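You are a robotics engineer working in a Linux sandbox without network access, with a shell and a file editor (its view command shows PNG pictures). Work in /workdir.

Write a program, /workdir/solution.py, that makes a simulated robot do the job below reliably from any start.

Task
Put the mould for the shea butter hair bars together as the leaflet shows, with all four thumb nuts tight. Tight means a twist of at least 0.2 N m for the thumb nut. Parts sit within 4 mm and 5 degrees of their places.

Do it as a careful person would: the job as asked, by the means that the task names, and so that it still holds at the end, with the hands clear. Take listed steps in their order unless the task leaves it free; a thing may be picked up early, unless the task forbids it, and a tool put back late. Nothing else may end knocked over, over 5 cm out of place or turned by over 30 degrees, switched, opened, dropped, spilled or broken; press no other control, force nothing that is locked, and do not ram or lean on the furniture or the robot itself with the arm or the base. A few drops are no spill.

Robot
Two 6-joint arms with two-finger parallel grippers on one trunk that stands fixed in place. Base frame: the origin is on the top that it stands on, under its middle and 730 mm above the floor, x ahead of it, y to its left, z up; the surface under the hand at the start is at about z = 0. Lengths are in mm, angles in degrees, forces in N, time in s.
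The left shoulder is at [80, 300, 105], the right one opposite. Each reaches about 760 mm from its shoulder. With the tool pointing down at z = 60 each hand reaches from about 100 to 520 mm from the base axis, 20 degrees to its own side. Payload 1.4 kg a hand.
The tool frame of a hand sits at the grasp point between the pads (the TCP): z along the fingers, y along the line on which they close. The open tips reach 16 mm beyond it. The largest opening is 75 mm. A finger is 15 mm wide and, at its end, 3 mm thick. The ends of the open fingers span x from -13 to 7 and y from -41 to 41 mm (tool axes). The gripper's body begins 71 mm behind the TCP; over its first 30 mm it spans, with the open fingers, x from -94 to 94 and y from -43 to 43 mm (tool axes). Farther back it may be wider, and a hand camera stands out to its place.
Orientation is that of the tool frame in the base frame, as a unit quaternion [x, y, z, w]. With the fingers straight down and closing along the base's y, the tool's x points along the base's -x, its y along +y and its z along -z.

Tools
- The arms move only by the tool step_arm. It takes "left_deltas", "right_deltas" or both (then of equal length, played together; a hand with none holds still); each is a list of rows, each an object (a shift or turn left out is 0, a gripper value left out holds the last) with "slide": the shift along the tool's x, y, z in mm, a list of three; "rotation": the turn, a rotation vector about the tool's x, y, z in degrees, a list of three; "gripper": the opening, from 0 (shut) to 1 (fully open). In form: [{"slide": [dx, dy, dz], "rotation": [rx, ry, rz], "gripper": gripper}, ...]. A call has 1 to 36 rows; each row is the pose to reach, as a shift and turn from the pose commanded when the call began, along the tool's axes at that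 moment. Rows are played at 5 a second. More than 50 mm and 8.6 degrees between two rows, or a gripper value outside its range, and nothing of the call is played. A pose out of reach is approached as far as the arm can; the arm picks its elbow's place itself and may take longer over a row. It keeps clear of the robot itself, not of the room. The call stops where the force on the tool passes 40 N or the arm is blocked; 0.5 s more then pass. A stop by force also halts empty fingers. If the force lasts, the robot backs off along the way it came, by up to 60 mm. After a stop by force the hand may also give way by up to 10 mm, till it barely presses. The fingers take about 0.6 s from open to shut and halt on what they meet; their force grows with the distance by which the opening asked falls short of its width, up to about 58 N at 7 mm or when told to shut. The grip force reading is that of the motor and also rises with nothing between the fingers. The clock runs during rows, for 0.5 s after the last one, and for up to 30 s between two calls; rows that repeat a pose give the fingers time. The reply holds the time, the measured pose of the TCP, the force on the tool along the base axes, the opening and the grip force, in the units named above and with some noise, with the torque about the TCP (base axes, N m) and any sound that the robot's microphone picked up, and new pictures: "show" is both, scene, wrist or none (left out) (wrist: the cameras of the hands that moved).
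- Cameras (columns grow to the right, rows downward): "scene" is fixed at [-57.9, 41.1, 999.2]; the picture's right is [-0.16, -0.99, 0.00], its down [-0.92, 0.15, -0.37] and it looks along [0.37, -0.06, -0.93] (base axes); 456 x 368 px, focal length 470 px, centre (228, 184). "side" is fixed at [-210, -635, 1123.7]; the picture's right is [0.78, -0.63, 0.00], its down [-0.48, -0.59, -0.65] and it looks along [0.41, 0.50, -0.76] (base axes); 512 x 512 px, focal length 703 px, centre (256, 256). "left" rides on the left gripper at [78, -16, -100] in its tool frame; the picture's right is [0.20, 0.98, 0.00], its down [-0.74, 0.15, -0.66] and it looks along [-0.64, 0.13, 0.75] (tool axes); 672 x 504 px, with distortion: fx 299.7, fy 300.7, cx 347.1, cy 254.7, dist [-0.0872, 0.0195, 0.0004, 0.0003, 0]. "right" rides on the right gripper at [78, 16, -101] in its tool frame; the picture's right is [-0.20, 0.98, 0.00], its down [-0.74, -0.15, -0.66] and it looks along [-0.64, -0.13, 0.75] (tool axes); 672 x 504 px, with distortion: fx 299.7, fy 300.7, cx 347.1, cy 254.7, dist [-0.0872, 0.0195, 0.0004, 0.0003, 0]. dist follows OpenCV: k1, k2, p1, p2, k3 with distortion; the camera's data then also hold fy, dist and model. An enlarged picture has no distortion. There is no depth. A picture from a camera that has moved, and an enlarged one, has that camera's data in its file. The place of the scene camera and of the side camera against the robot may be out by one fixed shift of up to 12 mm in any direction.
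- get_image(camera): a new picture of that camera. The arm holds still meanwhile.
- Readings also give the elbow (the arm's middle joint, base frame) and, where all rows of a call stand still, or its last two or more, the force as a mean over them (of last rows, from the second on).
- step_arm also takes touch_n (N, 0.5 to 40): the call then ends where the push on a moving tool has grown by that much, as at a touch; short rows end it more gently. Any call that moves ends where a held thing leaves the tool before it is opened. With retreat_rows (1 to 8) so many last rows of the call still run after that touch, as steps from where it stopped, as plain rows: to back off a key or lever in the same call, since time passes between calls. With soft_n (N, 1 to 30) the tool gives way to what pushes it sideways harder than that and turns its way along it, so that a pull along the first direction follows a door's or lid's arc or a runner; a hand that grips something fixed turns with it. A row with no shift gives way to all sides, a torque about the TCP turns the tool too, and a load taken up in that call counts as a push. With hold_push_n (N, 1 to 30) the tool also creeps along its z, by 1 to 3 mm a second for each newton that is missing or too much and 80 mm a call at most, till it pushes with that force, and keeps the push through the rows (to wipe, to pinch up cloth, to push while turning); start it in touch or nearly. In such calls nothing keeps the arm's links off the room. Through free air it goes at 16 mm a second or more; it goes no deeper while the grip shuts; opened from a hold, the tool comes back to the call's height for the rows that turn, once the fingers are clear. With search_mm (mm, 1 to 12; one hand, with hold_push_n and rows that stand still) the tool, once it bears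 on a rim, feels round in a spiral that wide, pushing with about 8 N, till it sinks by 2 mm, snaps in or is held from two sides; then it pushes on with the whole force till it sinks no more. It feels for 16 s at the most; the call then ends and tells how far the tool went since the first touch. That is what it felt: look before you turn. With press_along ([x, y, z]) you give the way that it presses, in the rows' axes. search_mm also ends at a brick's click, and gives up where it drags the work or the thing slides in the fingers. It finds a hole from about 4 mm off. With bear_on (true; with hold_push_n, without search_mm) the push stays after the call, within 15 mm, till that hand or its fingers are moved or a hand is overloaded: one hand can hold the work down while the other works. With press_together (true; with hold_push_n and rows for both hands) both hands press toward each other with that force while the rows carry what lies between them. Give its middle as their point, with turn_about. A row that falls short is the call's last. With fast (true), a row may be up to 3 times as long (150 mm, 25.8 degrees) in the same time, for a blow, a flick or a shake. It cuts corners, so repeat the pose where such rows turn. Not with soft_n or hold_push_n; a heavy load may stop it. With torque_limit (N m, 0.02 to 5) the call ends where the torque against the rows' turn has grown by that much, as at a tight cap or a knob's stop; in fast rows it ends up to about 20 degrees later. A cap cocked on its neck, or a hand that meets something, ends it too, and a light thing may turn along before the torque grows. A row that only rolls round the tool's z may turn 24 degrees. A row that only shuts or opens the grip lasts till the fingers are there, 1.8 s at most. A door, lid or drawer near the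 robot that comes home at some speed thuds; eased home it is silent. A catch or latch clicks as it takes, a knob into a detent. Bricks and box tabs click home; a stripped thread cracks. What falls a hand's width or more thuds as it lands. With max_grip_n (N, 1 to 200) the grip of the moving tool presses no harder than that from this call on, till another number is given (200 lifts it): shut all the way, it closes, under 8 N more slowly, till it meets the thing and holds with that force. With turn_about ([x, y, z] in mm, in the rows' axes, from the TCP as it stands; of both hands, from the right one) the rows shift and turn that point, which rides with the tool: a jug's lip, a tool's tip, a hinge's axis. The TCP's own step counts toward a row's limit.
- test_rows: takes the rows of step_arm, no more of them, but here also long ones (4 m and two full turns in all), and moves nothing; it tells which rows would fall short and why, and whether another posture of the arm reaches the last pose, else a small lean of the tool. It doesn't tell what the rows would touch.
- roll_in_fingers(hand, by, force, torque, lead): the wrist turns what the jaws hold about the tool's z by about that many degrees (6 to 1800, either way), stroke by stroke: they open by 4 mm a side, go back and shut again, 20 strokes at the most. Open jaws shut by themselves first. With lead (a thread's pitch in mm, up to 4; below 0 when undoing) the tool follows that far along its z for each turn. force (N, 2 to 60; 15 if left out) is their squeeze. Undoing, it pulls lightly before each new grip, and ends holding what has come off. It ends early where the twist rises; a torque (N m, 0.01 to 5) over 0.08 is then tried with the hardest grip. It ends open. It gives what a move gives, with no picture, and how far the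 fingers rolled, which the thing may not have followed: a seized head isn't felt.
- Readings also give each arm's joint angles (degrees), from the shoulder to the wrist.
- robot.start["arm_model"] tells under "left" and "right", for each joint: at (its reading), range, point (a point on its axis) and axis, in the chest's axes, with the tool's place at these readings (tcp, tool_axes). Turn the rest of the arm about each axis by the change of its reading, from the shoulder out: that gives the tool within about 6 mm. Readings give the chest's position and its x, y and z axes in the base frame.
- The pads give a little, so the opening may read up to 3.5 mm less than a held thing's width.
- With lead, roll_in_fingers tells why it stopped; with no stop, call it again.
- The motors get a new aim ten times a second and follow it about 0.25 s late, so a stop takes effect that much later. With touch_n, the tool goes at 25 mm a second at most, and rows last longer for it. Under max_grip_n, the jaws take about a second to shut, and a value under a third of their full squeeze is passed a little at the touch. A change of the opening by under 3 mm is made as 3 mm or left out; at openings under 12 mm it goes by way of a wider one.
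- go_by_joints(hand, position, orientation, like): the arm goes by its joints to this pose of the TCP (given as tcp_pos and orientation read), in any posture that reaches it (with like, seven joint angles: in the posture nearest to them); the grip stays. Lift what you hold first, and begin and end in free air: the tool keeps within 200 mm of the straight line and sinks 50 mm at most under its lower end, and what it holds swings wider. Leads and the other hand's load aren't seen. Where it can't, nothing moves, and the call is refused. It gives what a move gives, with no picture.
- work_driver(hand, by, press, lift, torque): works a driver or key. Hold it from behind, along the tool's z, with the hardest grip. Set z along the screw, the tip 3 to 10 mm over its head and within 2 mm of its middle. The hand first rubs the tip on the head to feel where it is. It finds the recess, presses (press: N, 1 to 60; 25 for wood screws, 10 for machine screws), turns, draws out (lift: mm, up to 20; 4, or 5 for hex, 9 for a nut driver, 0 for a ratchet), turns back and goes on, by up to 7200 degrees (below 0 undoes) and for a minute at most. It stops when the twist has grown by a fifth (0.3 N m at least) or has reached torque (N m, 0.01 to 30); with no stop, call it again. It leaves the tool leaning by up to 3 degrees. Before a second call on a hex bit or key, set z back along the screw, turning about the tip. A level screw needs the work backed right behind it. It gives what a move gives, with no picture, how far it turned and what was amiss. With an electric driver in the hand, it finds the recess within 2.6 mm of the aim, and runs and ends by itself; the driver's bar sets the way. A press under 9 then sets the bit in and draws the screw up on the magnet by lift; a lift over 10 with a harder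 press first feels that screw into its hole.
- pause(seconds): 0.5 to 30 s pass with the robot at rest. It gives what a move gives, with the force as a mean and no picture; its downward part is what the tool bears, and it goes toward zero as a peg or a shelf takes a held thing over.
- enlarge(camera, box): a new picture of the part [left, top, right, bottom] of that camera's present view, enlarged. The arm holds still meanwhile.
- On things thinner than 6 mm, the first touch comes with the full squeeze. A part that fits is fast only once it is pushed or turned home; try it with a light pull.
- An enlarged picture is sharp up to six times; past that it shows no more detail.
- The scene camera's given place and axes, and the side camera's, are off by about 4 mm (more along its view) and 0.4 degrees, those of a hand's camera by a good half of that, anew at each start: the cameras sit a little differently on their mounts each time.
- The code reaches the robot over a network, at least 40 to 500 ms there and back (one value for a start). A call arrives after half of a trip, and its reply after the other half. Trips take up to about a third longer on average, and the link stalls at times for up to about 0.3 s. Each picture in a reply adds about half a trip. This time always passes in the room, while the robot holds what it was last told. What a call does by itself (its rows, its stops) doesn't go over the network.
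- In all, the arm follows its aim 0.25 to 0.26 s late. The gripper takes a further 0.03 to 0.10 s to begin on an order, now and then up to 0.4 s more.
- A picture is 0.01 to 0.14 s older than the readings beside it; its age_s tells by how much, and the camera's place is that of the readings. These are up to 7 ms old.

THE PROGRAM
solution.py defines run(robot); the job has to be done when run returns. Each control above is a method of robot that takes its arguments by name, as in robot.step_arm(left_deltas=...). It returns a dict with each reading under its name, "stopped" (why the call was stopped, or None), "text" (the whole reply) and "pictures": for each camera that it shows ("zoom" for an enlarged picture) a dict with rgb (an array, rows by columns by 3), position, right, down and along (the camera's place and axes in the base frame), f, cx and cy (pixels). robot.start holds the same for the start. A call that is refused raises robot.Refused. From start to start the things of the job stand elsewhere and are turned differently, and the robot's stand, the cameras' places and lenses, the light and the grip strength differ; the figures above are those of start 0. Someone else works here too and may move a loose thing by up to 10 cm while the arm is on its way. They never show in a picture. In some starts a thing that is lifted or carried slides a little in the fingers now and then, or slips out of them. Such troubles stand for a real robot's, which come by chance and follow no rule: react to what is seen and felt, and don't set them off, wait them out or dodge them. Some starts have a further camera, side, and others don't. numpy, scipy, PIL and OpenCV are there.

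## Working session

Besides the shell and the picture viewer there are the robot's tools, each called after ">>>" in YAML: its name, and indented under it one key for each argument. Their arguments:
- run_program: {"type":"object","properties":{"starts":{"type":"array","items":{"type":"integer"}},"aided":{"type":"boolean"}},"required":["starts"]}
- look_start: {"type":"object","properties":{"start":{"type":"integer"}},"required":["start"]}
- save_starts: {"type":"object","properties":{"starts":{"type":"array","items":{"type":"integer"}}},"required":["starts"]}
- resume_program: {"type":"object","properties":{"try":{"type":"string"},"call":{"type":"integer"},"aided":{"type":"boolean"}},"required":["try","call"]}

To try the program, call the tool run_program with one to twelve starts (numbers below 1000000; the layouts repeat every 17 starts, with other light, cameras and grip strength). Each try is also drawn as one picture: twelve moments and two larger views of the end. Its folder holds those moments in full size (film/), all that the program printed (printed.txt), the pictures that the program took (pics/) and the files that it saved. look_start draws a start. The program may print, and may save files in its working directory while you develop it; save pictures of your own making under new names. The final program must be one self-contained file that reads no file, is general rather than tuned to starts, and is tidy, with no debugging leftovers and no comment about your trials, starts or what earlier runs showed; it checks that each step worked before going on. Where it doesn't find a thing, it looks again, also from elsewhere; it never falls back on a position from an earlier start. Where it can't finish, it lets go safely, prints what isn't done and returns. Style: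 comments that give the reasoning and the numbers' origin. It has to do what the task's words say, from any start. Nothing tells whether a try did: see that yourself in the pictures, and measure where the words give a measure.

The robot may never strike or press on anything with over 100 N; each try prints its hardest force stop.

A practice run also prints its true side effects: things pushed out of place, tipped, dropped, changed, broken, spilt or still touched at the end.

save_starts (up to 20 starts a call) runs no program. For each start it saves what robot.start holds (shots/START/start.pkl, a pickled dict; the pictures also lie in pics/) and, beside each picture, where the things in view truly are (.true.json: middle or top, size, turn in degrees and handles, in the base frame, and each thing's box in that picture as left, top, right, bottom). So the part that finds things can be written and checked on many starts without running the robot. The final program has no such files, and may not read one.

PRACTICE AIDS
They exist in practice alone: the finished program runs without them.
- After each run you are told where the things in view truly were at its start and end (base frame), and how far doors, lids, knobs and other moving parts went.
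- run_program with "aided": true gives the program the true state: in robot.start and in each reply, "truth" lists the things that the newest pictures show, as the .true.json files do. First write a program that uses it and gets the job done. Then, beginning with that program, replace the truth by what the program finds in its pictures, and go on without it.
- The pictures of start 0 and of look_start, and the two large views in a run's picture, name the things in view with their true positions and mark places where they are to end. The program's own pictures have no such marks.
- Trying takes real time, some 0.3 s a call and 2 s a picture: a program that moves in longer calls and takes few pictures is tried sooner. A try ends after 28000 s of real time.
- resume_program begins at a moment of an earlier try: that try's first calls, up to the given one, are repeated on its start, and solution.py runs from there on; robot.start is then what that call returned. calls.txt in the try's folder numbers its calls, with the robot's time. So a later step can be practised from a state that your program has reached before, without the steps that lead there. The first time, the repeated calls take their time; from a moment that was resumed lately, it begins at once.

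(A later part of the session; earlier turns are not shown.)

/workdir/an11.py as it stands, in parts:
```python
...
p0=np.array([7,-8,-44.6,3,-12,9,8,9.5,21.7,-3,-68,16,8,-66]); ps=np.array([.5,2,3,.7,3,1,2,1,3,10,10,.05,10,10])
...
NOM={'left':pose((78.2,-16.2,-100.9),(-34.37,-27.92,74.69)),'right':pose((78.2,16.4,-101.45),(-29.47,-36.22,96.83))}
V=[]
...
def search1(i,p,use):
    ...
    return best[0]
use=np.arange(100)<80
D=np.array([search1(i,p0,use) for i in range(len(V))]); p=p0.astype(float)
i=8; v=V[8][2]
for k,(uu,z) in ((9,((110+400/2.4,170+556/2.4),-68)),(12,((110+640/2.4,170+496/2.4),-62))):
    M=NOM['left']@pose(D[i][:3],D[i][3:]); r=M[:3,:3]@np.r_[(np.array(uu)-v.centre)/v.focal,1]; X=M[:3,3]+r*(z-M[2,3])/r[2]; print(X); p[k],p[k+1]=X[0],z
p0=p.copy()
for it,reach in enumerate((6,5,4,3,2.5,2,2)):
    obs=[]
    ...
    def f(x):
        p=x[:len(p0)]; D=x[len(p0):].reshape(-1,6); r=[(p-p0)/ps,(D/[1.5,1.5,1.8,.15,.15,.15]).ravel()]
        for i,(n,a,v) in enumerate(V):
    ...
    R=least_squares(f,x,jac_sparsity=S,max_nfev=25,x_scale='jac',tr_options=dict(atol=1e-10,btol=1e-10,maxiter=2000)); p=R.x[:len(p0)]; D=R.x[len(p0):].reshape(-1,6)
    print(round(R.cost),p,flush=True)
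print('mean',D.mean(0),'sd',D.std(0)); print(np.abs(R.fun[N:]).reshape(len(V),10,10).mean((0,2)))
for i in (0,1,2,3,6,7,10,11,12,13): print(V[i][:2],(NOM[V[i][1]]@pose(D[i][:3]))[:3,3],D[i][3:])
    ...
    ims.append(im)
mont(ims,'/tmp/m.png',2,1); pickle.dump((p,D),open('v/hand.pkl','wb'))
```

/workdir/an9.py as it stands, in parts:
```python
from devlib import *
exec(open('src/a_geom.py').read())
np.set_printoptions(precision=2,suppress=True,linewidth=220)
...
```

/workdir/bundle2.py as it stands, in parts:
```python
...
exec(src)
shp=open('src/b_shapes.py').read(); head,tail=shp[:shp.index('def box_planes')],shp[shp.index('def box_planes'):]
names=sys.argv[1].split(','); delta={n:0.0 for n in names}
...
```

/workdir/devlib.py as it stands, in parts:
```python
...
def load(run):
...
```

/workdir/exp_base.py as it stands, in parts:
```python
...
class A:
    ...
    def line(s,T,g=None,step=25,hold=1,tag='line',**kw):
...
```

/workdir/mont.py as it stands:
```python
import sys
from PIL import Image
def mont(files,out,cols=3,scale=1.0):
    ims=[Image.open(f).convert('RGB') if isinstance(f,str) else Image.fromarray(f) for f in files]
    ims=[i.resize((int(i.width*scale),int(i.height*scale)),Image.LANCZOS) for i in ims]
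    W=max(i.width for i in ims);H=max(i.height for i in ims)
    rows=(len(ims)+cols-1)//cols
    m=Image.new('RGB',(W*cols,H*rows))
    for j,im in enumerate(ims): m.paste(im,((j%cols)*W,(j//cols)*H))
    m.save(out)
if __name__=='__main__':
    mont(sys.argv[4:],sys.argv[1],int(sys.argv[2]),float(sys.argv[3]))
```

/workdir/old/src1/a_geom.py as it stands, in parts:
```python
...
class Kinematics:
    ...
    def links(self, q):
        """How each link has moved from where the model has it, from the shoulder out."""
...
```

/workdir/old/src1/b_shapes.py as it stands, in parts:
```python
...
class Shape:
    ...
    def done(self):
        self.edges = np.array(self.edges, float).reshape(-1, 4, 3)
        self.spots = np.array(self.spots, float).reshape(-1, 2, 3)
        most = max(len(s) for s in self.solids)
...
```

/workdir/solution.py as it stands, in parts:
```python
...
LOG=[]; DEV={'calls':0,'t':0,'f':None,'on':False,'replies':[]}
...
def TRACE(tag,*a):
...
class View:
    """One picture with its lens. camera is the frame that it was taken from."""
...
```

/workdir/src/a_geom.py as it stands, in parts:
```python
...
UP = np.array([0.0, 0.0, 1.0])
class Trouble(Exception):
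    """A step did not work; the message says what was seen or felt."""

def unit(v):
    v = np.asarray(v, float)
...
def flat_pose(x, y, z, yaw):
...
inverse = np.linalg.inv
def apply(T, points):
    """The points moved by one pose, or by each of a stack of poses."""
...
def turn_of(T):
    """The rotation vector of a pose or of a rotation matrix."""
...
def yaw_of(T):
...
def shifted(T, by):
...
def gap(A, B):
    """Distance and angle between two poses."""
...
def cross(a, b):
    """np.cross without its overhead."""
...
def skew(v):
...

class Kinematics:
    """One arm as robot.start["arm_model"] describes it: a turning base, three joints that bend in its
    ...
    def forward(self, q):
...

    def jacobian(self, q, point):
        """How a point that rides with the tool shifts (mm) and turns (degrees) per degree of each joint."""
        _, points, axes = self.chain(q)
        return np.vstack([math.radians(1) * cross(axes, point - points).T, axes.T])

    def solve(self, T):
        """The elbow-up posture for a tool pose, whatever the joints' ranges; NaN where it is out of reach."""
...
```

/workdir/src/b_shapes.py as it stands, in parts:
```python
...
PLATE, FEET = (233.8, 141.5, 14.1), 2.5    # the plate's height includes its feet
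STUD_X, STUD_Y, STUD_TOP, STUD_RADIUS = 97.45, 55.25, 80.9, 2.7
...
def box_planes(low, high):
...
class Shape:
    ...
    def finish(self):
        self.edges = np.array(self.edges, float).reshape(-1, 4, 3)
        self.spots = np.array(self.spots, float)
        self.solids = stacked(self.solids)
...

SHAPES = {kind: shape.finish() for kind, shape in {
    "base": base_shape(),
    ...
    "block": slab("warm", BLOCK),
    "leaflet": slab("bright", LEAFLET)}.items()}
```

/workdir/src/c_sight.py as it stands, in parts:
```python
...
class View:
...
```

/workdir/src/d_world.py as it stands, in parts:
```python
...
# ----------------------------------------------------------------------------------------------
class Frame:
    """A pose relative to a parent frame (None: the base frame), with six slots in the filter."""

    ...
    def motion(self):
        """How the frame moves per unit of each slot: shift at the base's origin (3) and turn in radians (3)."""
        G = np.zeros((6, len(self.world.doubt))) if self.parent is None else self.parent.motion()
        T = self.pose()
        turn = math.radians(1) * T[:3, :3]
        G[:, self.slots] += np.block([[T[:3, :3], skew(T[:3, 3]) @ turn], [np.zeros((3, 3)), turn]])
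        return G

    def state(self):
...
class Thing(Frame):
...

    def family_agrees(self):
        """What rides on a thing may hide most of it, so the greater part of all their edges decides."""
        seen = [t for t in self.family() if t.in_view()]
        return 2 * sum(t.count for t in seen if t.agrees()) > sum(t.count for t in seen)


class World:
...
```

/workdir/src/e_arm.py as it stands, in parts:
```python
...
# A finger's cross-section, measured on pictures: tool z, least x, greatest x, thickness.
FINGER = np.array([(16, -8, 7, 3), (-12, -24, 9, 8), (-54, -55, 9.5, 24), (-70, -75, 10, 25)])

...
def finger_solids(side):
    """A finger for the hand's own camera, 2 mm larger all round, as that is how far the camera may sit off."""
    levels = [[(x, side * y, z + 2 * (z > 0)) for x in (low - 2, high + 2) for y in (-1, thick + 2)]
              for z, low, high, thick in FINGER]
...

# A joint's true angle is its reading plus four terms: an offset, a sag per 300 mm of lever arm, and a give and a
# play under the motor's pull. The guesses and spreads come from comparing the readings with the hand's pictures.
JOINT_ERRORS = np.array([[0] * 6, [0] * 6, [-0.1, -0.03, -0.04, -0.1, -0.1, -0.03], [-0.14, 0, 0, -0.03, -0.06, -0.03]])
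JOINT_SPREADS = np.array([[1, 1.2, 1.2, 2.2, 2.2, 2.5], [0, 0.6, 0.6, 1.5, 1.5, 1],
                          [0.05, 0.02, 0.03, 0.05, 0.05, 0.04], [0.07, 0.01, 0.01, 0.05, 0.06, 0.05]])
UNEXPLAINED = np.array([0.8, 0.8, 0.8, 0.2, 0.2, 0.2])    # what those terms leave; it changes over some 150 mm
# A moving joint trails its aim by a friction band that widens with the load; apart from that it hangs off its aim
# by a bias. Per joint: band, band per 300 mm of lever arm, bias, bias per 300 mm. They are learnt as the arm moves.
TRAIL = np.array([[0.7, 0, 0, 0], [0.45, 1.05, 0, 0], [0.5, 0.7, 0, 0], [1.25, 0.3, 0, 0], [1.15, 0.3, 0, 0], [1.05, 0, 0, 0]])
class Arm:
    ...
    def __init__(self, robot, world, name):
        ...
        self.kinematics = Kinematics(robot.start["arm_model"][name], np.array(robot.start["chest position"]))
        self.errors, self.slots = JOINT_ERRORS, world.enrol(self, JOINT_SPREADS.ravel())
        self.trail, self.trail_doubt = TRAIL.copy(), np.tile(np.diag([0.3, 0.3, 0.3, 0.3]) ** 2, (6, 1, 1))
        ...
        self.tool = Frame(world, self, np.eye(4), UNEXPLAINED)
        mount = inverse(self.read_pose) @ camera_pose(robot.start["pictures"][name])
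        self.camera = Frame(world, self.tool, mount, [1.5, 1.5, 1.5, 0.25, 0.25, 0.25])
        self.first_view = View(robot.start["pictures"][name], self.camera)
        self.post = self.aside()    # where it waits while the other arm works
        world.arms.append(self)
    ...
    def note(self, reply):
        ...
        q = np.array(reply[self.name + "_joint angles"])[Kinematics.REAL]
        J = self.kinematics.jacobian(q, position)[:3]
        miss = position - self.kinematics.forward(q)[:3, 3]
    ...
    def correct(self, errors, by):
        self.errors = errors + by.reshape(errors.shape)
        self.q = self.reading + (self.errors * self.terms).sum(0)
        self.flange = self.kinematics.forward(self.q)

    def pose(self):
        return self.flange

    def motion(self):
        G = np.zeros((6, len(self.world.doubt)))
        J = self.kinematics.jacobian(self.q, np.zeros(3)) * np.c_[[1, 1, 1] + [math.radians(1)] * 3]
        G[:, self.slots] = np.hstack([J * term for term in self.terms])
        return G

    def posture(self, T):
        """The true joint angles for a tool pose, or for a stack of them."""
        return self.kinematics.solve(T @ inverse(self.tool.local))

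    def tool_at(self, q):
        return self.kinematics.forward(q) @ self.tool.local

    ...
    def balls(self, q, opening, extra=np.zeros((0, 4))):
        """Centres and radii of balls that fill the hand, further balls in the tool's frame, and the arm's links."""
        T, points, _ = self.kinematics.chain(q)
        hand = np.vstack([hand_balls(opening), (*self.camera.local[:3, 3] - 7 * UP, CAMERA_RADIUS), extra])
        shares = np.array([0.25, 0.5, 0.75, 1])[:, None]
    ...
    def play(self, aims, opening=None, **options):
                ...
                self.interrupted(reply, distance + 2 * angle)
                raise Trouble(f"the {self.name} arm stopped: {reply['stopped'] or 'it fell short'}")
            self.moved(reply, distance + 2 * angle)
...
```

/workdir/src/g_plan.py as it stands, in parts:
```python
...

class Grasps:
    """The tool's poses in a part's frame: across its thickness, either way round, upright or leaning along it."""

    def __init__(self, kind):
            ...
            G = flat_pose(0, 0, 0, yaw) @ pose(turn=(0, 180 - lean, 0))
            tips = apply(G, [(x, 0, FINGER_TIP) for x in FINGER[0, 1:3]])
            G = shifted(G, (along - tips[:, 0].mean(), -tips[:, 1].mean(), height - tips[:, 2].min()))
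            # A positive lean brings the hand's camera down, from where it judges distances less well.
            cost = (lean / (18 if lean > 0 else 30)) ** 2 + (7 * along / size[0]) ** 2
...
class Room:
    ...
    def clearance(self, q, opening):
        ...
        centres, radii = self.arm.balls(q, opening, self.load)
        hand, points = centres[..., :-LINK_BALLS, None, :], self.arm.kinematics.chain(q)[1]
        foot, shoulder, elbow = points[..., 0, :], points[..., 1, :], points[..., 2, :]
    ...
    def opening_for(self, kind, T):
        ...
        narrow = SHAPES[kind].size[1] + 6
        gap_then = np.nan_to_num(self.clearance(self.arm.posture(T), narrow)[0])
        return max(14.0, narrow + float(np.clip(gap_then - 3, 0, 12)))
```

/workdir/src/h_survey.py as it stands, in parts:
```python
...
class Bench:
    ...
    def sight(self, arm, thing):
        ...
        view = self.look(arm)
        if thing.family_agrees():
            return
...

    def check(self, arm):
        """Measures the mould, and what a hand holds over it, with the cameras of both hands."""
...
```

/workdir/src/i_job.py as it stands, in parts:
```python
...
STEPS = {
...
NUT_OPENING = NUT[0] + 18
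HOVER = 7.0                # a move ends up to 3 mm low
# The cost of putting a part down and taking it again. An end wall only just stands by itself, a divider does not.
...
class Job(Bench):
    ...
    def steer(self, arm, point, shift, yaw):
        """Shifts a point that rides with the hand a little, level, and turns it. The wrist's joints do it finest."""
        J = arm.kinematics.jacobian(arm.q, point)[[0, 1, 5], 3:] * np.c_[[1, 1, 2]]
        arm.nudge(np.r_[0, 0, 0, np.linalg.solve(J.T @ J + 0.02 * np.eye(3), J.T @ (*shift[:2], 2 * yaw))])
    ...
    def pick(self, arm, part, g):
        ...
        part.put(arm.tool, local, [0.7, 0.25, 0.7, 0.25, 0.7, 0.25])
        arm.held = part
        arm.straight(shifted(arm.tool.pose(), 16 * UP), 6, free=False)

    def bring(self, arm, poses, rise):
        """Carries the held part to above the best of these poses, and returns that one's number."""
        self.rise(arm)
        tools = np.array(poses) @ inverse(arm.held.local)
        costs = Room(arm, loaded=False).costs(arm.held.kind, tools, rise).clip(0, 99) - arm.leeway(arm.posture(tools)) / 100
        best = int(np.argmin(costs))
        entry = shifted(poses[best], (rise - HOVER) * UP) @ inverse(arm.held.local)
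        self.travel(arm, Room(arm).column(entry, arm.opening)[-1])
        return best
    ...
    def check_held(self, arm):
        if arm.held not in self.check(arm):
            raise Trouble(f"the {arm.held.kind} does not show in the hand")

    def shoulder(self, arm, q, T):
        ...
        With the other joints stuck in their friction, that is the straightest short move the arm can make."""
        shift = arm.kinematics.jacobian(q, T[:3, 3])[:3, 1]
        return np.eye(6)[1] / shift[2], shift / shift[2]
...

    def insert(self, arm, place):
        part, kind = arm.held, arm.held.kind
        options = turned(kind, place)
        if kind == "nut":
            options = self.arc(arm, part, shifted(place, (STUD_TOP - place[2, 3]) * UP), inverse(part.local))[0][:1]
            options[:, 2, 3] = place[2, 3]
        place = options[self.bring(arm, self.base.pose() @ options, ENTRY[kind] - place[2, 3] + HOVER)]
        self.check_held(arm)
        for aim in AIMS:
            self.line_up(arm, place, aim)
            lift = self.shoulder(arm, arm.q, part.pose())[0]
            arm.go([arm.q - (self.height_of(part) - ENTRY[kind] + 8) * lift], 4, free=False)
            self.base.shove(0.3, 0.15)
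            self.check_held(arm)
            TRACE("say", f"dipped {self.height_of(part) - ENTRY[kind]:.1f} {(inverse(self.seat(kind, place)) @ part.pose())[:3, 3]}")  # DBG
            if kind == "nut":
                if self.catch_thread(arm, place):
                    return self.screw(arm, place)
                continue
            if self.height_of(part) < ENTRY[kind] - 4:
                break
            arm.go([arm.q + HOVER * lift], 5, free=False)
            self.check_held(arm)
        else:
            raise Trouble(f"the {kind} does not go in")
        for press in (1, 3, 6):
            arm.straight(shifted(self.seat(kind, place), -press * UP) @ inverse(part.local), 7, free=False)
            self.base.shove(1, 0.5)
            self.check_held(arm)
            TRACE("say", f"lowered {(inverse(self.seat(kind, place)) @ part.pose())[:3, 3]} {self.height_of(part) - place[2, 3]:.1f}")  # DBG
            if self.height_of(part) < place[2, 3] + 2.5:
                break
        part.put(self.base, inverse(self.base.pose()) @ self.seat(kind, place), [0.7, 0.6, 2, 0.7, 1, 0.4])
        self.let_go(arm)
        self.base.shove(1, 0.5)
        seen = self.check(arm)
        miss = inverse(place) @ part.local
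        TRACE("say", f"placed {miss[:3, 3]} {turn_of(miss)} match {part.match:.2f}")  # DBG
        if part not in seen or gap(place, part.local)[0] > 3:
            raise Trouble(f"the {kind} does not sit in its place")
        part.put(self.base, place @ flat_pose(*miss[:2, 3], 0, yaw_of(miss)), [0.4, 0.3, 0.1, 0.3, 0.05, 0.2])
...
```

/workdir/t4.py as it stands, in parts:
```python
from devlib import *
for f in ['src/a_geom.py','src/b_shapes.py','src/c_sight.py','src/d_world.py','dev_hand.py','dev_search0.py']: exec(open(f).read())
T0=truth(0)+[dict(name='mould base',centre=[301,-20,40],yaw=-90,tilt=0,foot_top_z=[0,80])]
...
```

View /tmp/m.png

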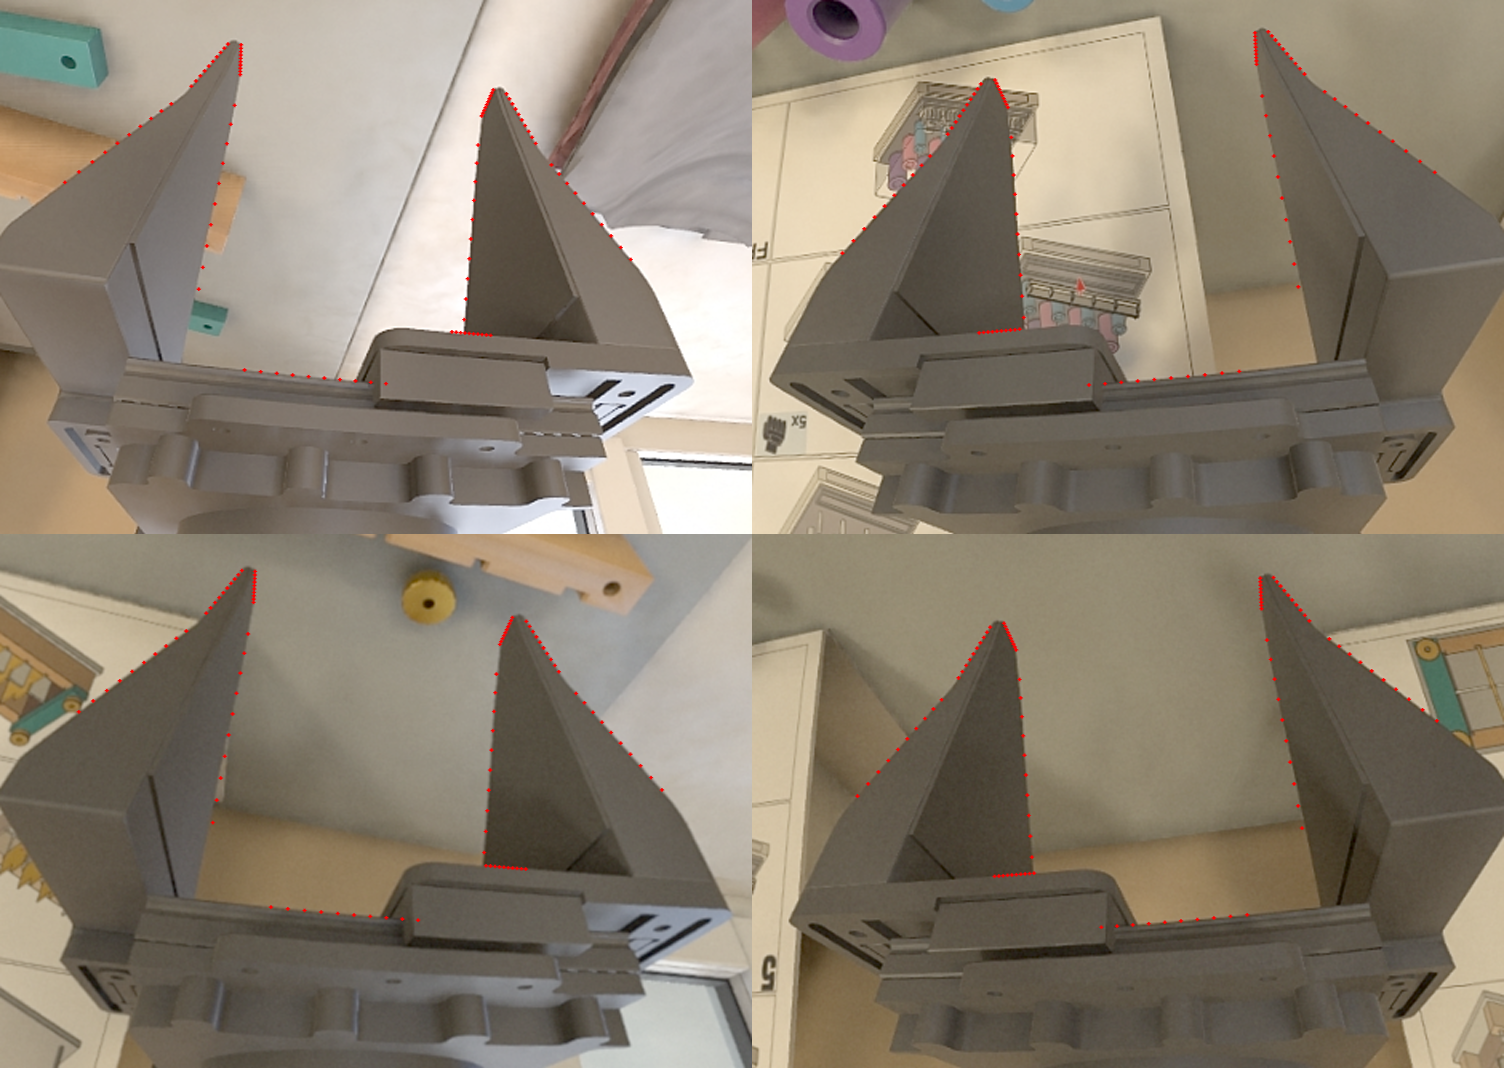

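```bash
cd /workdir && python3 - <<'E'
s=open('an11.py').read()
s=s.replace("use=np.arange(100)<80\nD=np.array([search1(i,p0,use) for i in range(len(V))]); p=p0.astype(float)\n","p,D=pickle.load(open('v/hand.pkl','rb'))\n")
a=s.index("i=8; v=V[8][2]"); b=s.index("p0=p.copy()")
s=s[:a]+'''E=segs(p,1); sh=(NOM['left'][:3,:3]@D[::2,:3].mean(0)*(1,0,1)+NOM['right'][:3,:3]@D[1::2,:3].mean(0)*(1,0,1))/2; print('shift',sh)
P=np.array([E[0,0],E[0,1],E[1,1],E[2,0],E[2,1],E[3,1],E[4,0],E[4,1],E[5,1],E[6,0],E[6,1],E[7,1],(1.9,-32,-70.5),(1.9,2,-70.5),(8.9,10,-64),(8.9,17,-64)])-sh
for i in range(len(V)): D[i,:3]-=NOM[V[i][1]][:3,:3].T@sh
p=P.ravel(); ps=np.full(len(p),1.2)
def segs(p,m):
    P=p.reshape(-1,3)*(1,m,1); return P[[(0,1),(1,2),(3,4),(4,5),(6,7),(7,8),(9,10),(10,11),(12,13),(14,15)],:]
'''+s[b:]
s=s.replace("(6,5,4,3,2.5,2,2)","(2,2,3,2.5,2,2)").replace("print(round(R.cost),p,flush=True)","print(round(R.cost))").replace("v/hand.pkl','wb'","v/hand2.pkl','wb'").replace("print('mean'","print(np.round(p.reshape(-1,3),1).tolist()); print('mean'")
s=s.replace("r=[(p-p0)/ps,","r=[(p-p0)/ps,")
open('an12.py','w').write(s)
E
python3 an12.py
```

```text
shift [-0.1   0.    1.68]
218
219
206
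197
193
194
[[7.2, -37.2, 14.2], [-9.1, -37.1, 11.9], [-46.1, -38.5, -41.6], [7.3, -39.7, 14.2], [7.7, -44.5, -14.1], [8.5, -58.7, -49.7], [7.2, 37.4, 14.0], [-6.4, 37.6, 13.8], [-46.3, 37.5, -41.5], [7.5, 39.6, 14.2], [7.8, 44.2, -13.8], [8.2, 58.7, -49.6], [2.2, -32.0, -72.1], [2.0, 2.0, -72.0], [9.2, 10.0, -65.8], [8.9, 17.0, -65.6]]
mean [ 0.23 -0.14  0.06  0.   -0.01 -0.02] sd [1.44 1.18 2.5  0.05 0.06 0.11]
[0.29 0.23 0.11 0.14 0.2  0.24 0.13 0.13 0.19 0.21]
(0, 'left') [  76.81  -17.25 -101.52] [-0.13 -0.04  0.04]
(0, 'right') [  79.62   18.69 -102.46] [-0.05  0.   -0.  ]
(1, 'left') [ 76.62 -15.14 -98.15] [0.1  0.08 0.19]
(1, 'right') [  80.31   16.99 -107.01] [0.08 0.02 0.13]
(3, 'left') [  76.57  -17.15 -100.  ] [-0.02 -0.07 -0.09]
(3, 'right') [  76.53   15.14 -100.4 ] [-0.06 -0.08 -0.15]
(5, 'left') [ 77.   -13.66 -99.28] [-0.04  0.03 -0.05]
(5, 'right') [  79.58   16.19 -101.45] [-0.01 -0.08 -0.24]
(6, 'left') [  79.12  -15.65 -101.78] [-0.05  0.07  0.2 ]
(6, 'right') [  78.61   16.3  -101.19] [-0.04 -0.04 -0.12]
```

```bash
cd /workdir && cp -r src old/src_014 && python3 - <<'E'
import re
def sub(f,a,b,n=1):
    s=open(f).read(); assert s.count(a)>=1,(f,a); 
    if n==1: assert s.count(a)==1,(f,a,s.count(a))
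    open(f,'w').write(s.replace(a,b))
A='src/a_geom.py'
sub(A,'''    def jacobian(self, q, point):
        """How a point that rides with the tool shifts (mm) and turns (degrees) per degree of each joint."""
        _, points, axes = self.chain(q)
        return np.vstack([math.radians(1) * cross(axes, point - points).T, axes.T])

''','')
sub(A,'''class Kinematics:''','''def jacobian(chain, point):
    """How a point that rides with the tool shifts (mm) and turns (degrees) per degree of each joint."""
    _, points, axes = chain
    return np.vstack([math.radians(1) * cross(axes, point - points).T, axes.T])


class Kinematics:''')
B='src/b_shapes.py'
sub(B,'''SHAPES = {kind''','''def hand_shape(mirror):
    """The outline of the open hand as its own camera sees it, in the tool's frame: the back and the front of each
    finger, the rail, and a carriage on it. The right hand is the mirror image of the left."""
    lines = [[(7.2, -37.2, 16), (-9.1, -37.1, 13.7), (-46.1, -38.5, -39.8)],
             [(7.3, -39.7, 16), (7.7, -44.5, -12.3), (8.5, -58.7, -47.9)],
             [(7.2, 37.4, 15.8), (-6.4, 37.6, 15.6), (-46.3, 37.5, -39.7)],
             [(7.5, 39.6, 16), (7.8, 44.2, -12), (8.2, 58.7, -47.8)],
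             [(2.2, -32, -70.3), (2, 2, -70.2)], [(9.2, 10, -64), (8.9, 17, -63.8)]]
    shape = Shape("grey", (1, 1, 1))
    shape.edges = np.array([(a, b, (1, 0, 0), (-1, 0, 0)) for line in lines for a, b in zip(line, line[1:])]) * (1, mirror, 1)
    shape.solids = [box_planes((0, 0, 0), (0, 0, 0))]
    return shape


SHAPES = {kind''')
sub(B,'''    "leaflet": slab("bright", LEAFLET)}''','''    "leaflet": slab("bright", LEAFLET),
    "left": hand_shape(1),
    "right": hand_shape(-1)}''')
sub(B,"self.spots = np.array(self.spots, float)","self.spots = np.array(self.spots, float).reshape(-1, 2, 3)")
D='src/d_world.py'
sub(D,'''
    def family_agrees(self):
        """What rides on a thing may hide most of it, so the greater part of all their edges decides."""
        seen = [t for t in self.family() if t.in_view()]
        return 2 * sum(t.count for t in seen if t.agrees()) > sum(t.count for t in seen)
''','''

def most_agree(things):
    """What rides on a thing may hide most of it, so the greater part of all their edges decides."""
    return 2 * sum(t.count for t in things if t.agrees()) > sum(t.count for t in things if t.in_view())
''')
Ea='src/e_arm.py'
sub(Ea,"FINGER = np.array([(16, -8, 7, 3), (-12, -24, 9, 8), (-54, -55, 9.5, 24), (-70, -75, 10, 25)])","FINGER = np.array([(16, -6.6, 7.3, 2.8), (-12, -26.6, 7.8, 7.2), (-54, -56.5, 8.6, 24), (-70, -75, 10, 25)])")
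sub(Ea,'''"""A finger for the hand's own camera, 2 mm larger all round, as that is how far the camera may sit off."""
    levels = [[(x, side * y, z + 2 * (z > 0)) for x in (low - 2, high + 2) for y in (-1, thick + 2)]''','''"""A finger for the hand's own camera, a little larger all round, so that its outline is not taken for a part's."""
    levels = [[(x, side * y, z + 1.5 * (z > 0)) for x in (low - 1.5, high + 1.5) for y in (-1, thick + 1.5)]''')
s=open(Ea).read()
a=s.index("# A joint's true angle is"); b=s.index("UNEXPLAINED =")
s=s[:a]+'''# A joint's true angle is its reading plus four terms: an offset, a sag per 300 mm of lever arm, and a give and a
# play under the motor's pull. The fifth row is the shift and tilt of the arm's foot. The guesses and their spreads
# come from comparing the readings with the hand's pictures.
ARM_ERRORS = np.array([[0, 0.5, 0.2, 0, 0, 0], [0, 0.2, 0, 1.6, 1.1, 0], [-0.1, -0.03, -0.04, -0.1, -0.1, -0.03],
                       [-0.14, 0, 0, -0.03, -0.06, -0.03], [0, 0, -0.5, 0, -1, 0]])
ARM_SPREADS = np.array([[0.9, 0.7, 0.6, 1.9, 1.7, 2.5], [0, 0.4, 0.4, 1, 1, 0.3], [0.05, 0.02, 0.03, 0.05, 0.05, 0.04],
                        [0.07, 0.01, 0.01, 0.05, 0.06, 0.05], [4.5, 4.5, 2, 0.25, 0.45, 0]])
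'''+s[b:]
open(Ea,'w').write(s)
sub(Ea,"self.errors, self.slots = JOINT_ERRORS, world.enrol(self, JOINT_SPREADS.ravel())","self.errors, self.slots = ARM_ERRORS, world.enrol(self, ARM_SPREADS.ravel())\n        self.foot = pose((*self.kinematics.base, 0))")
sub(Ea,'''        mount = inverse(self.read_pose) @ camera_pose(robot.start["pictures"][name])
        self.camera = Frame(world, self.tool, mount, [1.5, 1.5, 1.5, 0.25, 0.25, 0.25])
        self.first_view = View(robot.start["pictures"][name], self.camera)
''','''        picture = robot.start["pictures"][name]
        self.camera = Frame(world, self.tool, inverse(self.read_pose) @ camera_pose(picture), [1.5, 1.5, 3, 0.16, 0.16, 0.16])
        self.first_view = View(picture, self.camera)
        outline = Thing(world, name)    # the open fingers in the first picture tell how the camera sits on its mount
        outline.put(self.tool, np.eye(4), np.zeros(6))
        measure(world, self.first_view, [outline])
        TRACE("say", f"mount {self.camera.local[:3, 3]} match {outline.match:.2f}")  # DBG
''')
sub(Ea,"J = self.kinematics.jacobian(q, position)[:3]","J = jacobian(self.kinematics.chain(q), position)[:3]")
sub(Ea,'''        self.q = self.reading + (self.errors * self.terms).sum(0)
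        self.flange = self.kinematics.forward(self.q)
''','''        self.q = self.reading + (self.errors[:4] * self.terms).sum(0)
        self.stand = self.foot @ pose(self.errors[4, :3], self.errors[4, 3:]) @ shifted(np.eye(4), -self.foot[:3, 3])
        self.links = self.chain(self.q)

    def chain(self, q):
        T, points, axes = self.kinematics.chain(q)
        return self.stand @ T, apply(self.stand, points), axes @ self.stand[:3, :3].T
''')
sub(Ea,"        return self.flange\n","        return self.links[0]\n")
sub(Ea,'''        J = self.kinematics.jacobian(self.q, np.zeros(3)) * np.c_[[1, 1, 1] + [math.radians(1)] * 3]
        G[:, self.slots] = np.hstack([J * term for term in self.terms])
''','''        J = jacobian(self.links, np.zeros(3)) * np.c_[[1, 1, 1] + [math.radians(1)] * 3]
        G[:, self.slots] = np.hstack([J * term for term in self.terms] + [own_motion(self.foot)])
''')
sub(Ea,"return self.kinematics.solve(T @ inverse(self.tool.local))","return self.kinematics.solve(inverse(self.stand) @ T @ inverse(self.tool.local))")
sub(Ea,"return self.kinematics.forward(q) @ self.tool.local","return self.chain(q)[0] @ self.tool.local")
sub(Ea,'''        T, points, _ = self.kinematics.chain(q)
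        hand =''','''        T, points, _ = self.chain(q)
        hand =''')
sub(D,'''        T = self.pose()
        turn = math.radians(1) * T[:3, :3]
        G[:, self.slots] += np.block([[T[:3, :3], skew(T[:3, 3]) @ turn], [np.zeros((3, 3)), turn]])
        return G
''','''        G[:, self.slots] += own_motion(self.pose())
        return G
''')
sub(D,'''class Frame:
''','''def own_motion(T):
    """What a mm along and a degree about each axis of a frame at T do: shift at the base's origin, turn in radians."""
    turn = math.radians(1) * T[:3, :3]
    return np.block([[T[:3, :3], skew(T[:3, 3]) @ turn], [np.zeros((3, 3)), turn]])


class Frame:
''')
sub(D,'''"""How the frame moves per unit of each slot: shift at the base's origin (3) and turn in radians (3)."""''','''"""How the frame moves per unit of each slot."""''')
sub(Ea,'''                raise Trouble(f"the {self.name} arm stopped: {reply['stopped'] or 'it fell short'}")''','''                raise Stopped(f"the {self.name} arm stopped: {reply['stopped'] or 'it fell short'}")''')
sub(A,'''def unit(v):''','''class Stopped(Trouble):
    """The robot ended a move before its last row."""


def unit(v):''')
G='src/g_plan.py'
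sub(G,"self.arm.kinematics.chain(q)[1]","self.arm.chain(q)[1]")
sub(G,'''        gap_then = np.nan_to_num(self.clearance(self.arm.posture(T), narrow)[0])
''','''        fingers = hand_balls(narrow)[:2 * len(FINGER_BALLS)]
        gap_then = (self.distances(apply(T, fingers[:, :3])) - fingers[:, 3]).min()
''')
sub(G,'''            tips = apply(G, [(x, 0, FINGER_TIP) for x in FINGER[0, 1:3]])
            G = shifted(G, (along - tips[:, 0].mean(), -tips[:, 1].mean(), height - tips[:, 2].min()))
''','''            *tips, pad = apply(G, [(x, 0, FINGER_TIP) for x in (*FINGER[0, 1:3], PAD_X)])
            G = shifted(G, (along - pad[0], -pad[1], height - min(tip[2] for tip in tips)))
''')
sub(G,'''

class Grasps:''','''PAD_X = -2.0    # the middle of a finger's width, 7 mm up from its tip


class Grasps:''')
H='src/h_survey.py'
s=open(H).read(); s=s.replace("thing.family_agrees()","most_agree(thing.family())")
a=s.index("    def check(self, arm):")
s=s[:a]+'''    def check(self, arm, part):
        """Measures the mould and a part on or over it with the cameras of both hands. Returns whether one picture
        shows both where they are thought to be: only that proves how they stand to each other."""
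        watcher, mould = self.other(arm), [t for t in self.base.family() if t is not part]
        own = arm.view()
        if arm.held:
            self.look_at_load(arm, own)
        watched = watcher.view(apply(self.base.pose(), WORK_ROOM))
        watcher.tool.loosen([2, 2, 2, 0.4, 0.4, 0.4])
        saved = self.world.save()
        for doubt in (0, 1):
            arm.tool.loosen(doubt * np.array([8, 8, 8, 1.5, 1.5, 1.5]))
            self.base.shove(4 * doubt, 2 * doubt)
            seen = []
            for view in (watched, own):
                measure(self.world, view, mould + [part])
                TRACE("view", self, view, "own" if view is own else "watch")  # DBG
                seen.append((most_agree(mould), part.agrees()))
            if (True, True) in seen:
                return True
            self.world.restore(saved)
        if not seen[0][0]:
            self.sight(watcher, self.base)
        return False
'''
open(H,'w').write(s)
I='src/i_job.py'
sub(I,"J = arm.kinematics.jacobian(arm.q, point)[[0, 1, 5], 3:]","J = jacobian(arm.links, point)[[0, 1, 5], 3:]")
sub(I,"shift = arm.kinematics.jacobian(q, T[:3, 3])[:3, 1]","shift = jacobian(arm.chain(q), T[:3, 3])[:3, 1]")
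sub(I,'''        if arm.held not in self.check(arm):
            raise Trouble(f"the {arm.held.kind} does not show in the hand")''','''        if not self.check(arm, arm.held):
            raise Trouble(f"the {arm.held.kind} does not show over the mould")''')
sub(I,'''        arm.held = part
        arm.straight(shifted(arm.tool.pose(), 16 * UP), 6, free=False)
''','''        arm.held = part
        self.draw_out(arm, 16)

    def draw_out(self, arm, least):
        """Lifts a held part straight up by at least so much, and out of the mould's studs and grooves if it is in them."""
        part = arm.held
        inside = (np.abs(apply(inverse(self.base.pose()), part.middle())[:2]) < np.array(PLATE[:2]) / 2).all()
        rise = max(least, inside * (ENTRY[part.kind] + HOVER - self.height_of(part)))
        if rise > 3:
            arm.straight(shifted(arm.tool.pose(), rise * UP), 6, free=False)
''')
s=open(I).read()
a=s.index("    def insert(self, arm, place):")
s=s[:a]+'''    def insert(self, arm, place):
        part, kind = arm.held, arm.held.kind
        options = turned(kind, place)
        if kind == "nut":
            options = self.arc(arm, part, shifted(place, (STUD_TOP - place[2, 3]) * UP), inverse(part.local))[0][:1]
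            options[:, 2, 3] = place[2, 3]
        place = options[self.bring(arm, self.base.pose() @ options, ENTRY[kind] - place[2, 3] + HOVER)]
        self.check_held(arm)
        for aim in AIMS:
            self.line_up(arm, place, aim)
            lift = self.shoulder(arm, arm.q, part.pose())[0]
            arm.go([arm.q - (self.height_of(part) - ENTRY[kind] + 8) * lift], 4, free=False)
            self.base.shove(0.3, 0.15)
            self.check_held(arm)
            TRACE("say", f"dipped {self.height_of(part) - ENTRY[kind]:.1f} {(inverse(self.seat(kind, place)) @ part.pose())[:3, 3]}")  # DBG
            if kind == "nut":
                if self.catch_thread(arm, place):
                    return self.screw(arm, part, firm=False)
            elif self.height_of(part) < ENTRY[kind] - 4:
                return self.lower(arm, place)
            else:
                arm.go([arm.q + HOVER * lift], 5, free=False)
            self.check_held(arm)
        raise Trouble(f"the {kind} does not go in")

    def lower(self, arm, place):
        """Lowers a part that is in its guides to its seat, lets go of it and checks that it sits there."""
        part, kind = arm.held, arm.held.kind
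        for press in (1, 3, 6):
            arm.straight(shifted(self.seat(kind, place), -press * UP) @ inverse(part.local), 7, free=False)
            self.base.shove(1, 0.5)
            self.check_held(arm)
            TRACE("say", f"lowered {(inverse(self.seat(kind, place)) @ part.pose())[:3, 3]} {self.height_of(part) - place[2, 3]:.1f}")  # DBG
            if self.height_of(part) < place[2, 3] + 2.5:
                break
        held_at = inverse(self.base.pose()) @ part.pose()
        seated = inverse(self.base.pose()) @ self.seat(kind, place)
        part.put(self.base, seated, [0.7, 0.6, 2, 0.7, 1, 0.4])
        self.let_go(arm)
        self.base.shove(1, 0.5)
        for local, spread in ((seated, [0.7, 0.6, 2, 0.7, 1, 0.4]), (held_at, [3, 3, 5, 3, 4, 2]), (held_at, [10] * 6)):
            part.put(self.base, local, spread)
            part.known = self.check(arm, part)
            if part.known:
                break
        miss = inverse(place) @ part.local
        TRACE("say", f"placed {miss[:3, 3]} {turn_of(miss)} match {part.match:.2f}")  # DBG
        distance, angle = gap(place, part.local)
        if not part.known or distance > 3 or angle > 4:
            part.put(None, part.pose(), [2] * 6)
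            raise Trouble(f"the {kind} does not sit in its place")
        part.put(self.base, place @ flat_pose(*miss[:2, 3], 0, yaw_of(miss)), [0.4, 0.3, 0.1, 0.3, 0.05, 0.2])

    def arc(self, arm, nut, at, grasp):
        """The longest clockwise turn that a hand with this grasp can give a nut at this pose on the base: the
        nut's poses, 2 degrees apart, the arm's postures, and the number of the one that the arm is nearest to."""
        poses = np.array([at @ flat_pose(0, 0, 0, -yaw) for yaw in range(0, 720, 2)])
        q = arm.posture(self.base.pose() @ poses @ grasp)
        fit = arm.leeway(q) > 4
        fit[fit] = Room(arm, [nut, *self.base.family()]).strain(q[fit], NUT_OPENING) < 12
        runs = np.split(np.arange(len(fit)), np.flatnonzero(~fit))
        run = max(runs, key=len)[1:]
        if len(run) < 30:
            raise Trouble(f"the {arm.name} hand has no room to turn the nut")
        return poses[run], q[run], int(np.argmin(np.abs(q[run, 5] - arm.q[5])))

    def catch_thread(self, arm, place):
        """Turns the held nut while pressing it on the stud, then pulls at it lightly. Returns whether it stays."""
        nut = arm.held
        _, q, here = self.arc(arm, nut, shifted(place, (STUD_TOP - 7 - place[2, 3]) * UP), inverse(nut.local))
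        arm.follow([*q[here + 1::3], q[-1]], free=False)
        self.base.shove(1, 0.5)
        self.check_held(arm)
        TRACE("say", f"turned {(inverse(self.base.pose() @ place) @ nut.pose())[:3, 3]} lag {q[-1] - arm.q}")  # DBG
        lift = self.shoulder(arm, arm.q, nut.pose())[0]
        arm.go([arm.q + HOVER * lift], 5, free=False)
        self.check_held(arm)
        TRACE("say", f"pulled {(inverse(self.base.pose() @ place) @ nut.pose())[:3, 3]}")  # DBG
        height = self.height_of(nut)
        if height > STUD_TOP + 0.5:
            arm.follow(q[::-4] + (7 + HOVER) * lift)
            return False
        arm.held = None
        nut.put(self.base, shifted(place, (height - place[2, 3]) * UP), [0.2, 0.2, 1, 0.3, 0.3, 0])
        return True

    def wind_back(self, arm, nut):
        """Opens the fingers and takes them back round a nut, 3 mm higher so that the tips clear the clamp bar."""
        arm.grip(NUT_OPENING)
        arm.regain()
        _, q, here = self.arc(arm, nut, nut.local, NUT_GRASP)
        back = q[here::-1] + 3 * self.shoulder(arm, arm.q, nut.pose())[0]
        arm.follow([back[0], *back[2:-5:6], *back[-5::2], q[0], q[0]], fast=True)
        self.base.shove(1, 0.5)
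        nut.loosen([0, 0, 0.5, 0, 0, 0])
        if not self.check(arm, nut):
            self.lose(nut)
            raise Trouble("the nut does not show on its stud")
        miss = nut.pose() @ NUT_GRASP[:, 3] - arm.tool.pose()[:, 3]
        TRACE("say", f"wound back arc {2 * len(q)} nut {nut.local[2, 3] - RIM - BAR[2]:.1f} hand {(inverse(arm.tool.pose()) @ nut.pose())[:3, 3]} base {self.base.middle()} {yaw_of(self.base.pose()):.1f}")  # DBG

    def spin(self, arm, nut):
        """One quick stroke. The gentle grip slips at about 0.35 N m. Returns whether the nut resisted."""
        arm.grip(0, 24)
        _, q, here = self.arc(arm, nut, shifted(nut.local, -0.5 * UP), NUT_GRASP)
        path = np.array([*q[here + 1:here + 4:2], *q[here + 7:-5:6], *q[-5::2]])
        aims = arm.aims_for(path, np.sign(np.diff(path, axis=0, prepend=q[here:here + 1])))
        try:
            for half in np.array_split(aims, 2):    # a row's turn has to be under half a turn to tell its sense
                arm.play(half, fast=True, torque_limit=0.22)
                TRACE("say", f"spin lag {arm.aim - arm.reading} M {arm.reply[arm.name + '_moment']} width {arm.opening}")  # DBG
        except Stopped:
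            if arm.opening < NUT[0] - 6:
                raise
            return True
        twist = arm.reply[arm.name + "_moment"][2]
        arm.play([arm.aims_for(arm.q, np.zeros(6))])
        return twist > 0.25

    def tighten(self, arm, nut):
        """Twists with the hardest grip, 2 degrees at a time, and returns whether the nut has taken its torque."""
        arm.grip(0)
        _, q, here = self.arc(arm, nut, nut.local, NUT_GRASP)
        path, twists = q[here:here + 21] - q[here] + arm.q, []
        for before, goal in zip(path, path[1:]):
            senses = np.sign(goal - before) * (np.abs(goal - before) > 0.1)
            arm.play([arm.aims_for(goal, senses)] * 3)
            twists.append(arm.reply[arm.name + "_moment"][2])
            TRACE("say", f"twist {twists[-1]} lag {arm.aim - arm.reading} F {arm.reply[arm.name + '_contact_force']} M {arm.reply[arm.name + '_moment']} width {arm.opening} {arm.reply[arm.name + '_finger_force']}")  # DBG
            tight = twists[-1] > 0.55 or np.sum(np.array(twists) > 0.38) >= 5
            if tight:
                break
        arm.play([arm.aims_for(arm.q, np.zeros(6))] * 2)
        return tight

    def screw(self, arm, nut, firm):
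        """Runs a nut that the fingers are at down its stud, stroke by stroke, and tightens it."""
        self.turning = arm, nut
        for _ in range(30):
            self.wind_back(arm, nut)
            if not firm:
                firm = self.spin(arm, nut)
            elif self.tighten(arm, nut):
                break
            else:
                firm = False
        else:
            raise Trouble("the nut does not get tight")
        arm.grip(NUT_OPENING)
        arm.go(Room(arm).column(arm.tool.pose(), arm.opening)[:2], 10, free=False)
        self.base.shove(1, 0.5)
        nut.loosen([0, 0, 0.5, 0, 0, 0])
        seen = self.check(arm, nut)
        TRACE("say", f"nut done {nut.local[2, 3] - RIM - BAR[2]:.1f}")  # DBG
        if not seen or nut.local[2, 3] > RIM + BAR[2] + 2:
            raise Trouble("the nut is stiff, but not down on the clamp bar")
        self.turning = None

    def go_on_screwing(self, arm, nut):
        """Comes back from above to a nut that is on its thread."""
        above = shifted(self.base.pose() @ self.arc(arm, nut, nut.local, NUT_GRASP)[0][0] @ NUT_GRASP, 20 * UP)
        self.travel(arm, Room(arm).column(above, NUT_OPENING)[-1], NUT_OPENING)
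        self.base.shove(3, 2)
        self.check(arm, nut)
        self.descend(arm, shifted(self.base.pose() @ self.arc(arm, nut, nut.local, NUT_GRASP)[0][0] @ NUT_GRASP, 20 * UP), NUT_OPENING)
        self.check(arm, nut)
        self.screw(arm, nut, firm=True)

    def lose(self, part):
        """Gives up what was known of a part's place, so that it is looked for."""
        part.put(None, part.pose(), np.zeros(6))
        part.known = False
        if self.turning and self.turning[1] is part:
            self.turning = None

    def recover(self):
        """After a trouble: sees what the hands still hold, and lifts them clear."""
        for arm in self.arms:
            arm.regain()
            part = arm.held
            if part:
                self.look(arm)
                if arm.opening < max(0.8, part.shape.size[1] - 4) or not part.agrees():
                    print(f"the {part.kind} has left the {arm.name} hand")
                    TRACE("say", f"DROPPED {part.kind} at {part.middle()}")  # DBG
                    arm.held = None
                    self.lose(part)
                else:
                    self.draw_out(arm, 0)
            self.rise(arm)

    def step(self, kind):
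        if self.turning:
            return self.go_on_screwing(*self.turning)
        for arm in self.arms:
            if arm.held:
                self.withdraw(self.other(arm), self.other(arm).post)
                return self.insert(arm, self.intended)
        if self.missing():
            self.survey()
        self.choose_posts()
        part, arm, grasp, self.intended, spot = self.plan(kind)
        watcher = self.other(arm)
        if self.withdraw(watcher, watcher.post):
            self.sight(watcher, self.base)
        self.pick(arm, part, grasp)
        if spot is None:
            self.insert(arm, self.intended)
        else:
            self.set_down(arm, spot)

    def assemble(self):
        self.turning = self.intended = None
        for kind in STEPS:
            troubles = 0
            while self.free_places(kind) or self.turning:
                TRACE("checkpoint", self, kind)  # DBG
                try:
                    self.step(kind)
                except Trouble as trouble:
                    print(trouble)
                    TRACE("say", f"TROUBLE {trouble}")  # DBG
                    troubles += 1
                    if troubles > 4 or "not found" in str(trouble):
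                        raise
                    self.recover()
        for arm in self.arms:
            self.withdraw(arm, arm.post)
        print("done")
'''
s=s.replace("HOVER = 7.0 ","NUT_GRASP = GRASPS[\"nut\"].poses[GRASPS[\"nut\"].final][0]\nHOVER = 7.0 ")
s=s.replace("        miss = nut.pose() @ NUT_GRASP[:, 3] - arm.tool.pose()[:, 3]\n","")
open(I,'w').write(s)
E
./build.sh r_full.py; cat > t16.py <<'E'
from replay import *
exec(open('solution.py').read())
class R:
    def __init__(s,n): s.start=pickle.load(open(f'shots/{n}/start.pkl','rb'))
p,D=pickle.load(open('v/hand2.pkl','rb'))
NOM={'left':pose((78.2,-16.2,-100.9),(-34.37,-27.92,74.69)),'right':pose((78.2,16.4,-101.45),(-29.47,-36.22,96.83))}
for n in range(17):
    b=Bench(R(n))
    print(n,*[(a.camera.local[:3,3]-(NOM[a.name]@pose(D[2*n+i,:3]))[:3,3]-(0,0,1.8),np.sqrt(np.diag(b.world.doubt)[a.camera.slots])[:3].round(2).tolist(),LOG[-2+i][1][-4:]) for i,a in enumerate(b.arms)])
print(NUT_GRASP)
E
python3 t16.py
```

```text
built 2140
0 (array([ 0. ,  0.3, -0. ]), [0.37, 0.22, 0.12], '0.99') (array([-0. , -0.1, -0. ]), [0.37, 0.24, 0.13], '0.97')
1 (array([-0.2, -0.1, -0.1]), [0.36, 0.22, 0.11], '0.98') (array([-0. ,  0.1,  0. ]), [0.38, 0.24, 0.13], '0.99')
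2 (array([0.1, 0.3, 0. ]), [0.36, 0.22, 0.12], '0.99') (array([ 0.1, -0.1,  0.1]), [0.36, 0.22, 0.11], '0.99')
3 (array([-0.1, -0. , -0.1]), [0.36, 0.22, 0.11], '0.99') (array([-0.1, -0.1, -0.1]), [0.36, 0.22, 0.11], '0.99')
4 (array([-0.3, -0.1, -0.1]), [0.37, 0.24, 0.12], '0.99') (array([-0.2,  0.2, -0.1]), [0.36, 0.22, 0.12], '0.99')
5 (array([-0.2, -0.1, -0.1]), [0.36, 0.22, 0.11], '0.99') (array([-0.2,  0.1, -0.1]), [0.37, 0.23, 0.12], '0.99')
6 (array([-0. ,  0.1, -0. ]), [0.37, 0.23, 0.12], '0.99') (array([-0.1, -0.1, -0. ]), [0.37, 0.23, 0.12], '0.99')
7 (array([0. , 0.1, 0. ]), [0.37, 0.23, 0.12], '0.99') (array([ 0.1, -0.2,  0. ]), [0.36, 0.22, 0.12], '0.99')
8 (array([0., 0., 0.]), [0.36, 0.22, 0.11], '0.99') (array([0. , 0.1, 0. ]), [0.36, 0.22, 0.11], '0.98')
9 (array([-0.1, -0.1, -0. ]), [0.38, 0.24, 0.13], '0.98') (array([-0.,  0.,  0.]), [0.38, 0.24, 0.13], '0.99')
10 (array([-0., -0.,  0.]), [0.37, 0.23, 0.12], '0.99') (array([-0. ,  0.1,  0. ]), [0.37, 0.24, 0.12], '0.99')
11 (array([-0.1,  0.1, -0.1]), [0.37, 0.23, 0.12], '0.99') (array([-0. , -0.1, -0. ]), [0.36, 0.23, 0.11], '0.99')
12 (array([-0.1, -0.1, -0. ]), [0.36, 0.22, 0.11], '0.99') (array([-0.,  0.,  0.]), [0.37, 0.23, 0.12], '0.99')
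13 (array([-0.1, -0.3,  0. ]), [0.36, 0.23, 0.12], '0.99') (array([ 0. , -0.1, -0. ]), [0.36, 0.22, 0.12], '0.99')
14 (array([-0.1, -0.2, -0. ]), [0.37, 0.23, 0.12], '0.99') (array([-0.1, -0.1, -0. ]), [0.36, 0.22, 0.11], '0.99')
15 (array([-0. , -0.1,  0. ]), [0.37, 0.23, 0.12], '0.97') (array([-0.,  0., -0.]), [0.37, 0.23, 0.12], '0.98')
16 (array([-0.1,  0.1, -0.1]), [0.36, 0.23, 0.11], '0.99') (array([-0. ,  0.2,  0.1]), [0.37, 0.23, 0.12], '0.99')
[[-1.  0.  0. -2.]
 [ 0.  1.  0.  0.]
 [-0.  0. -1. 19.]
 [ 0.  0.  0.  1.]]
```

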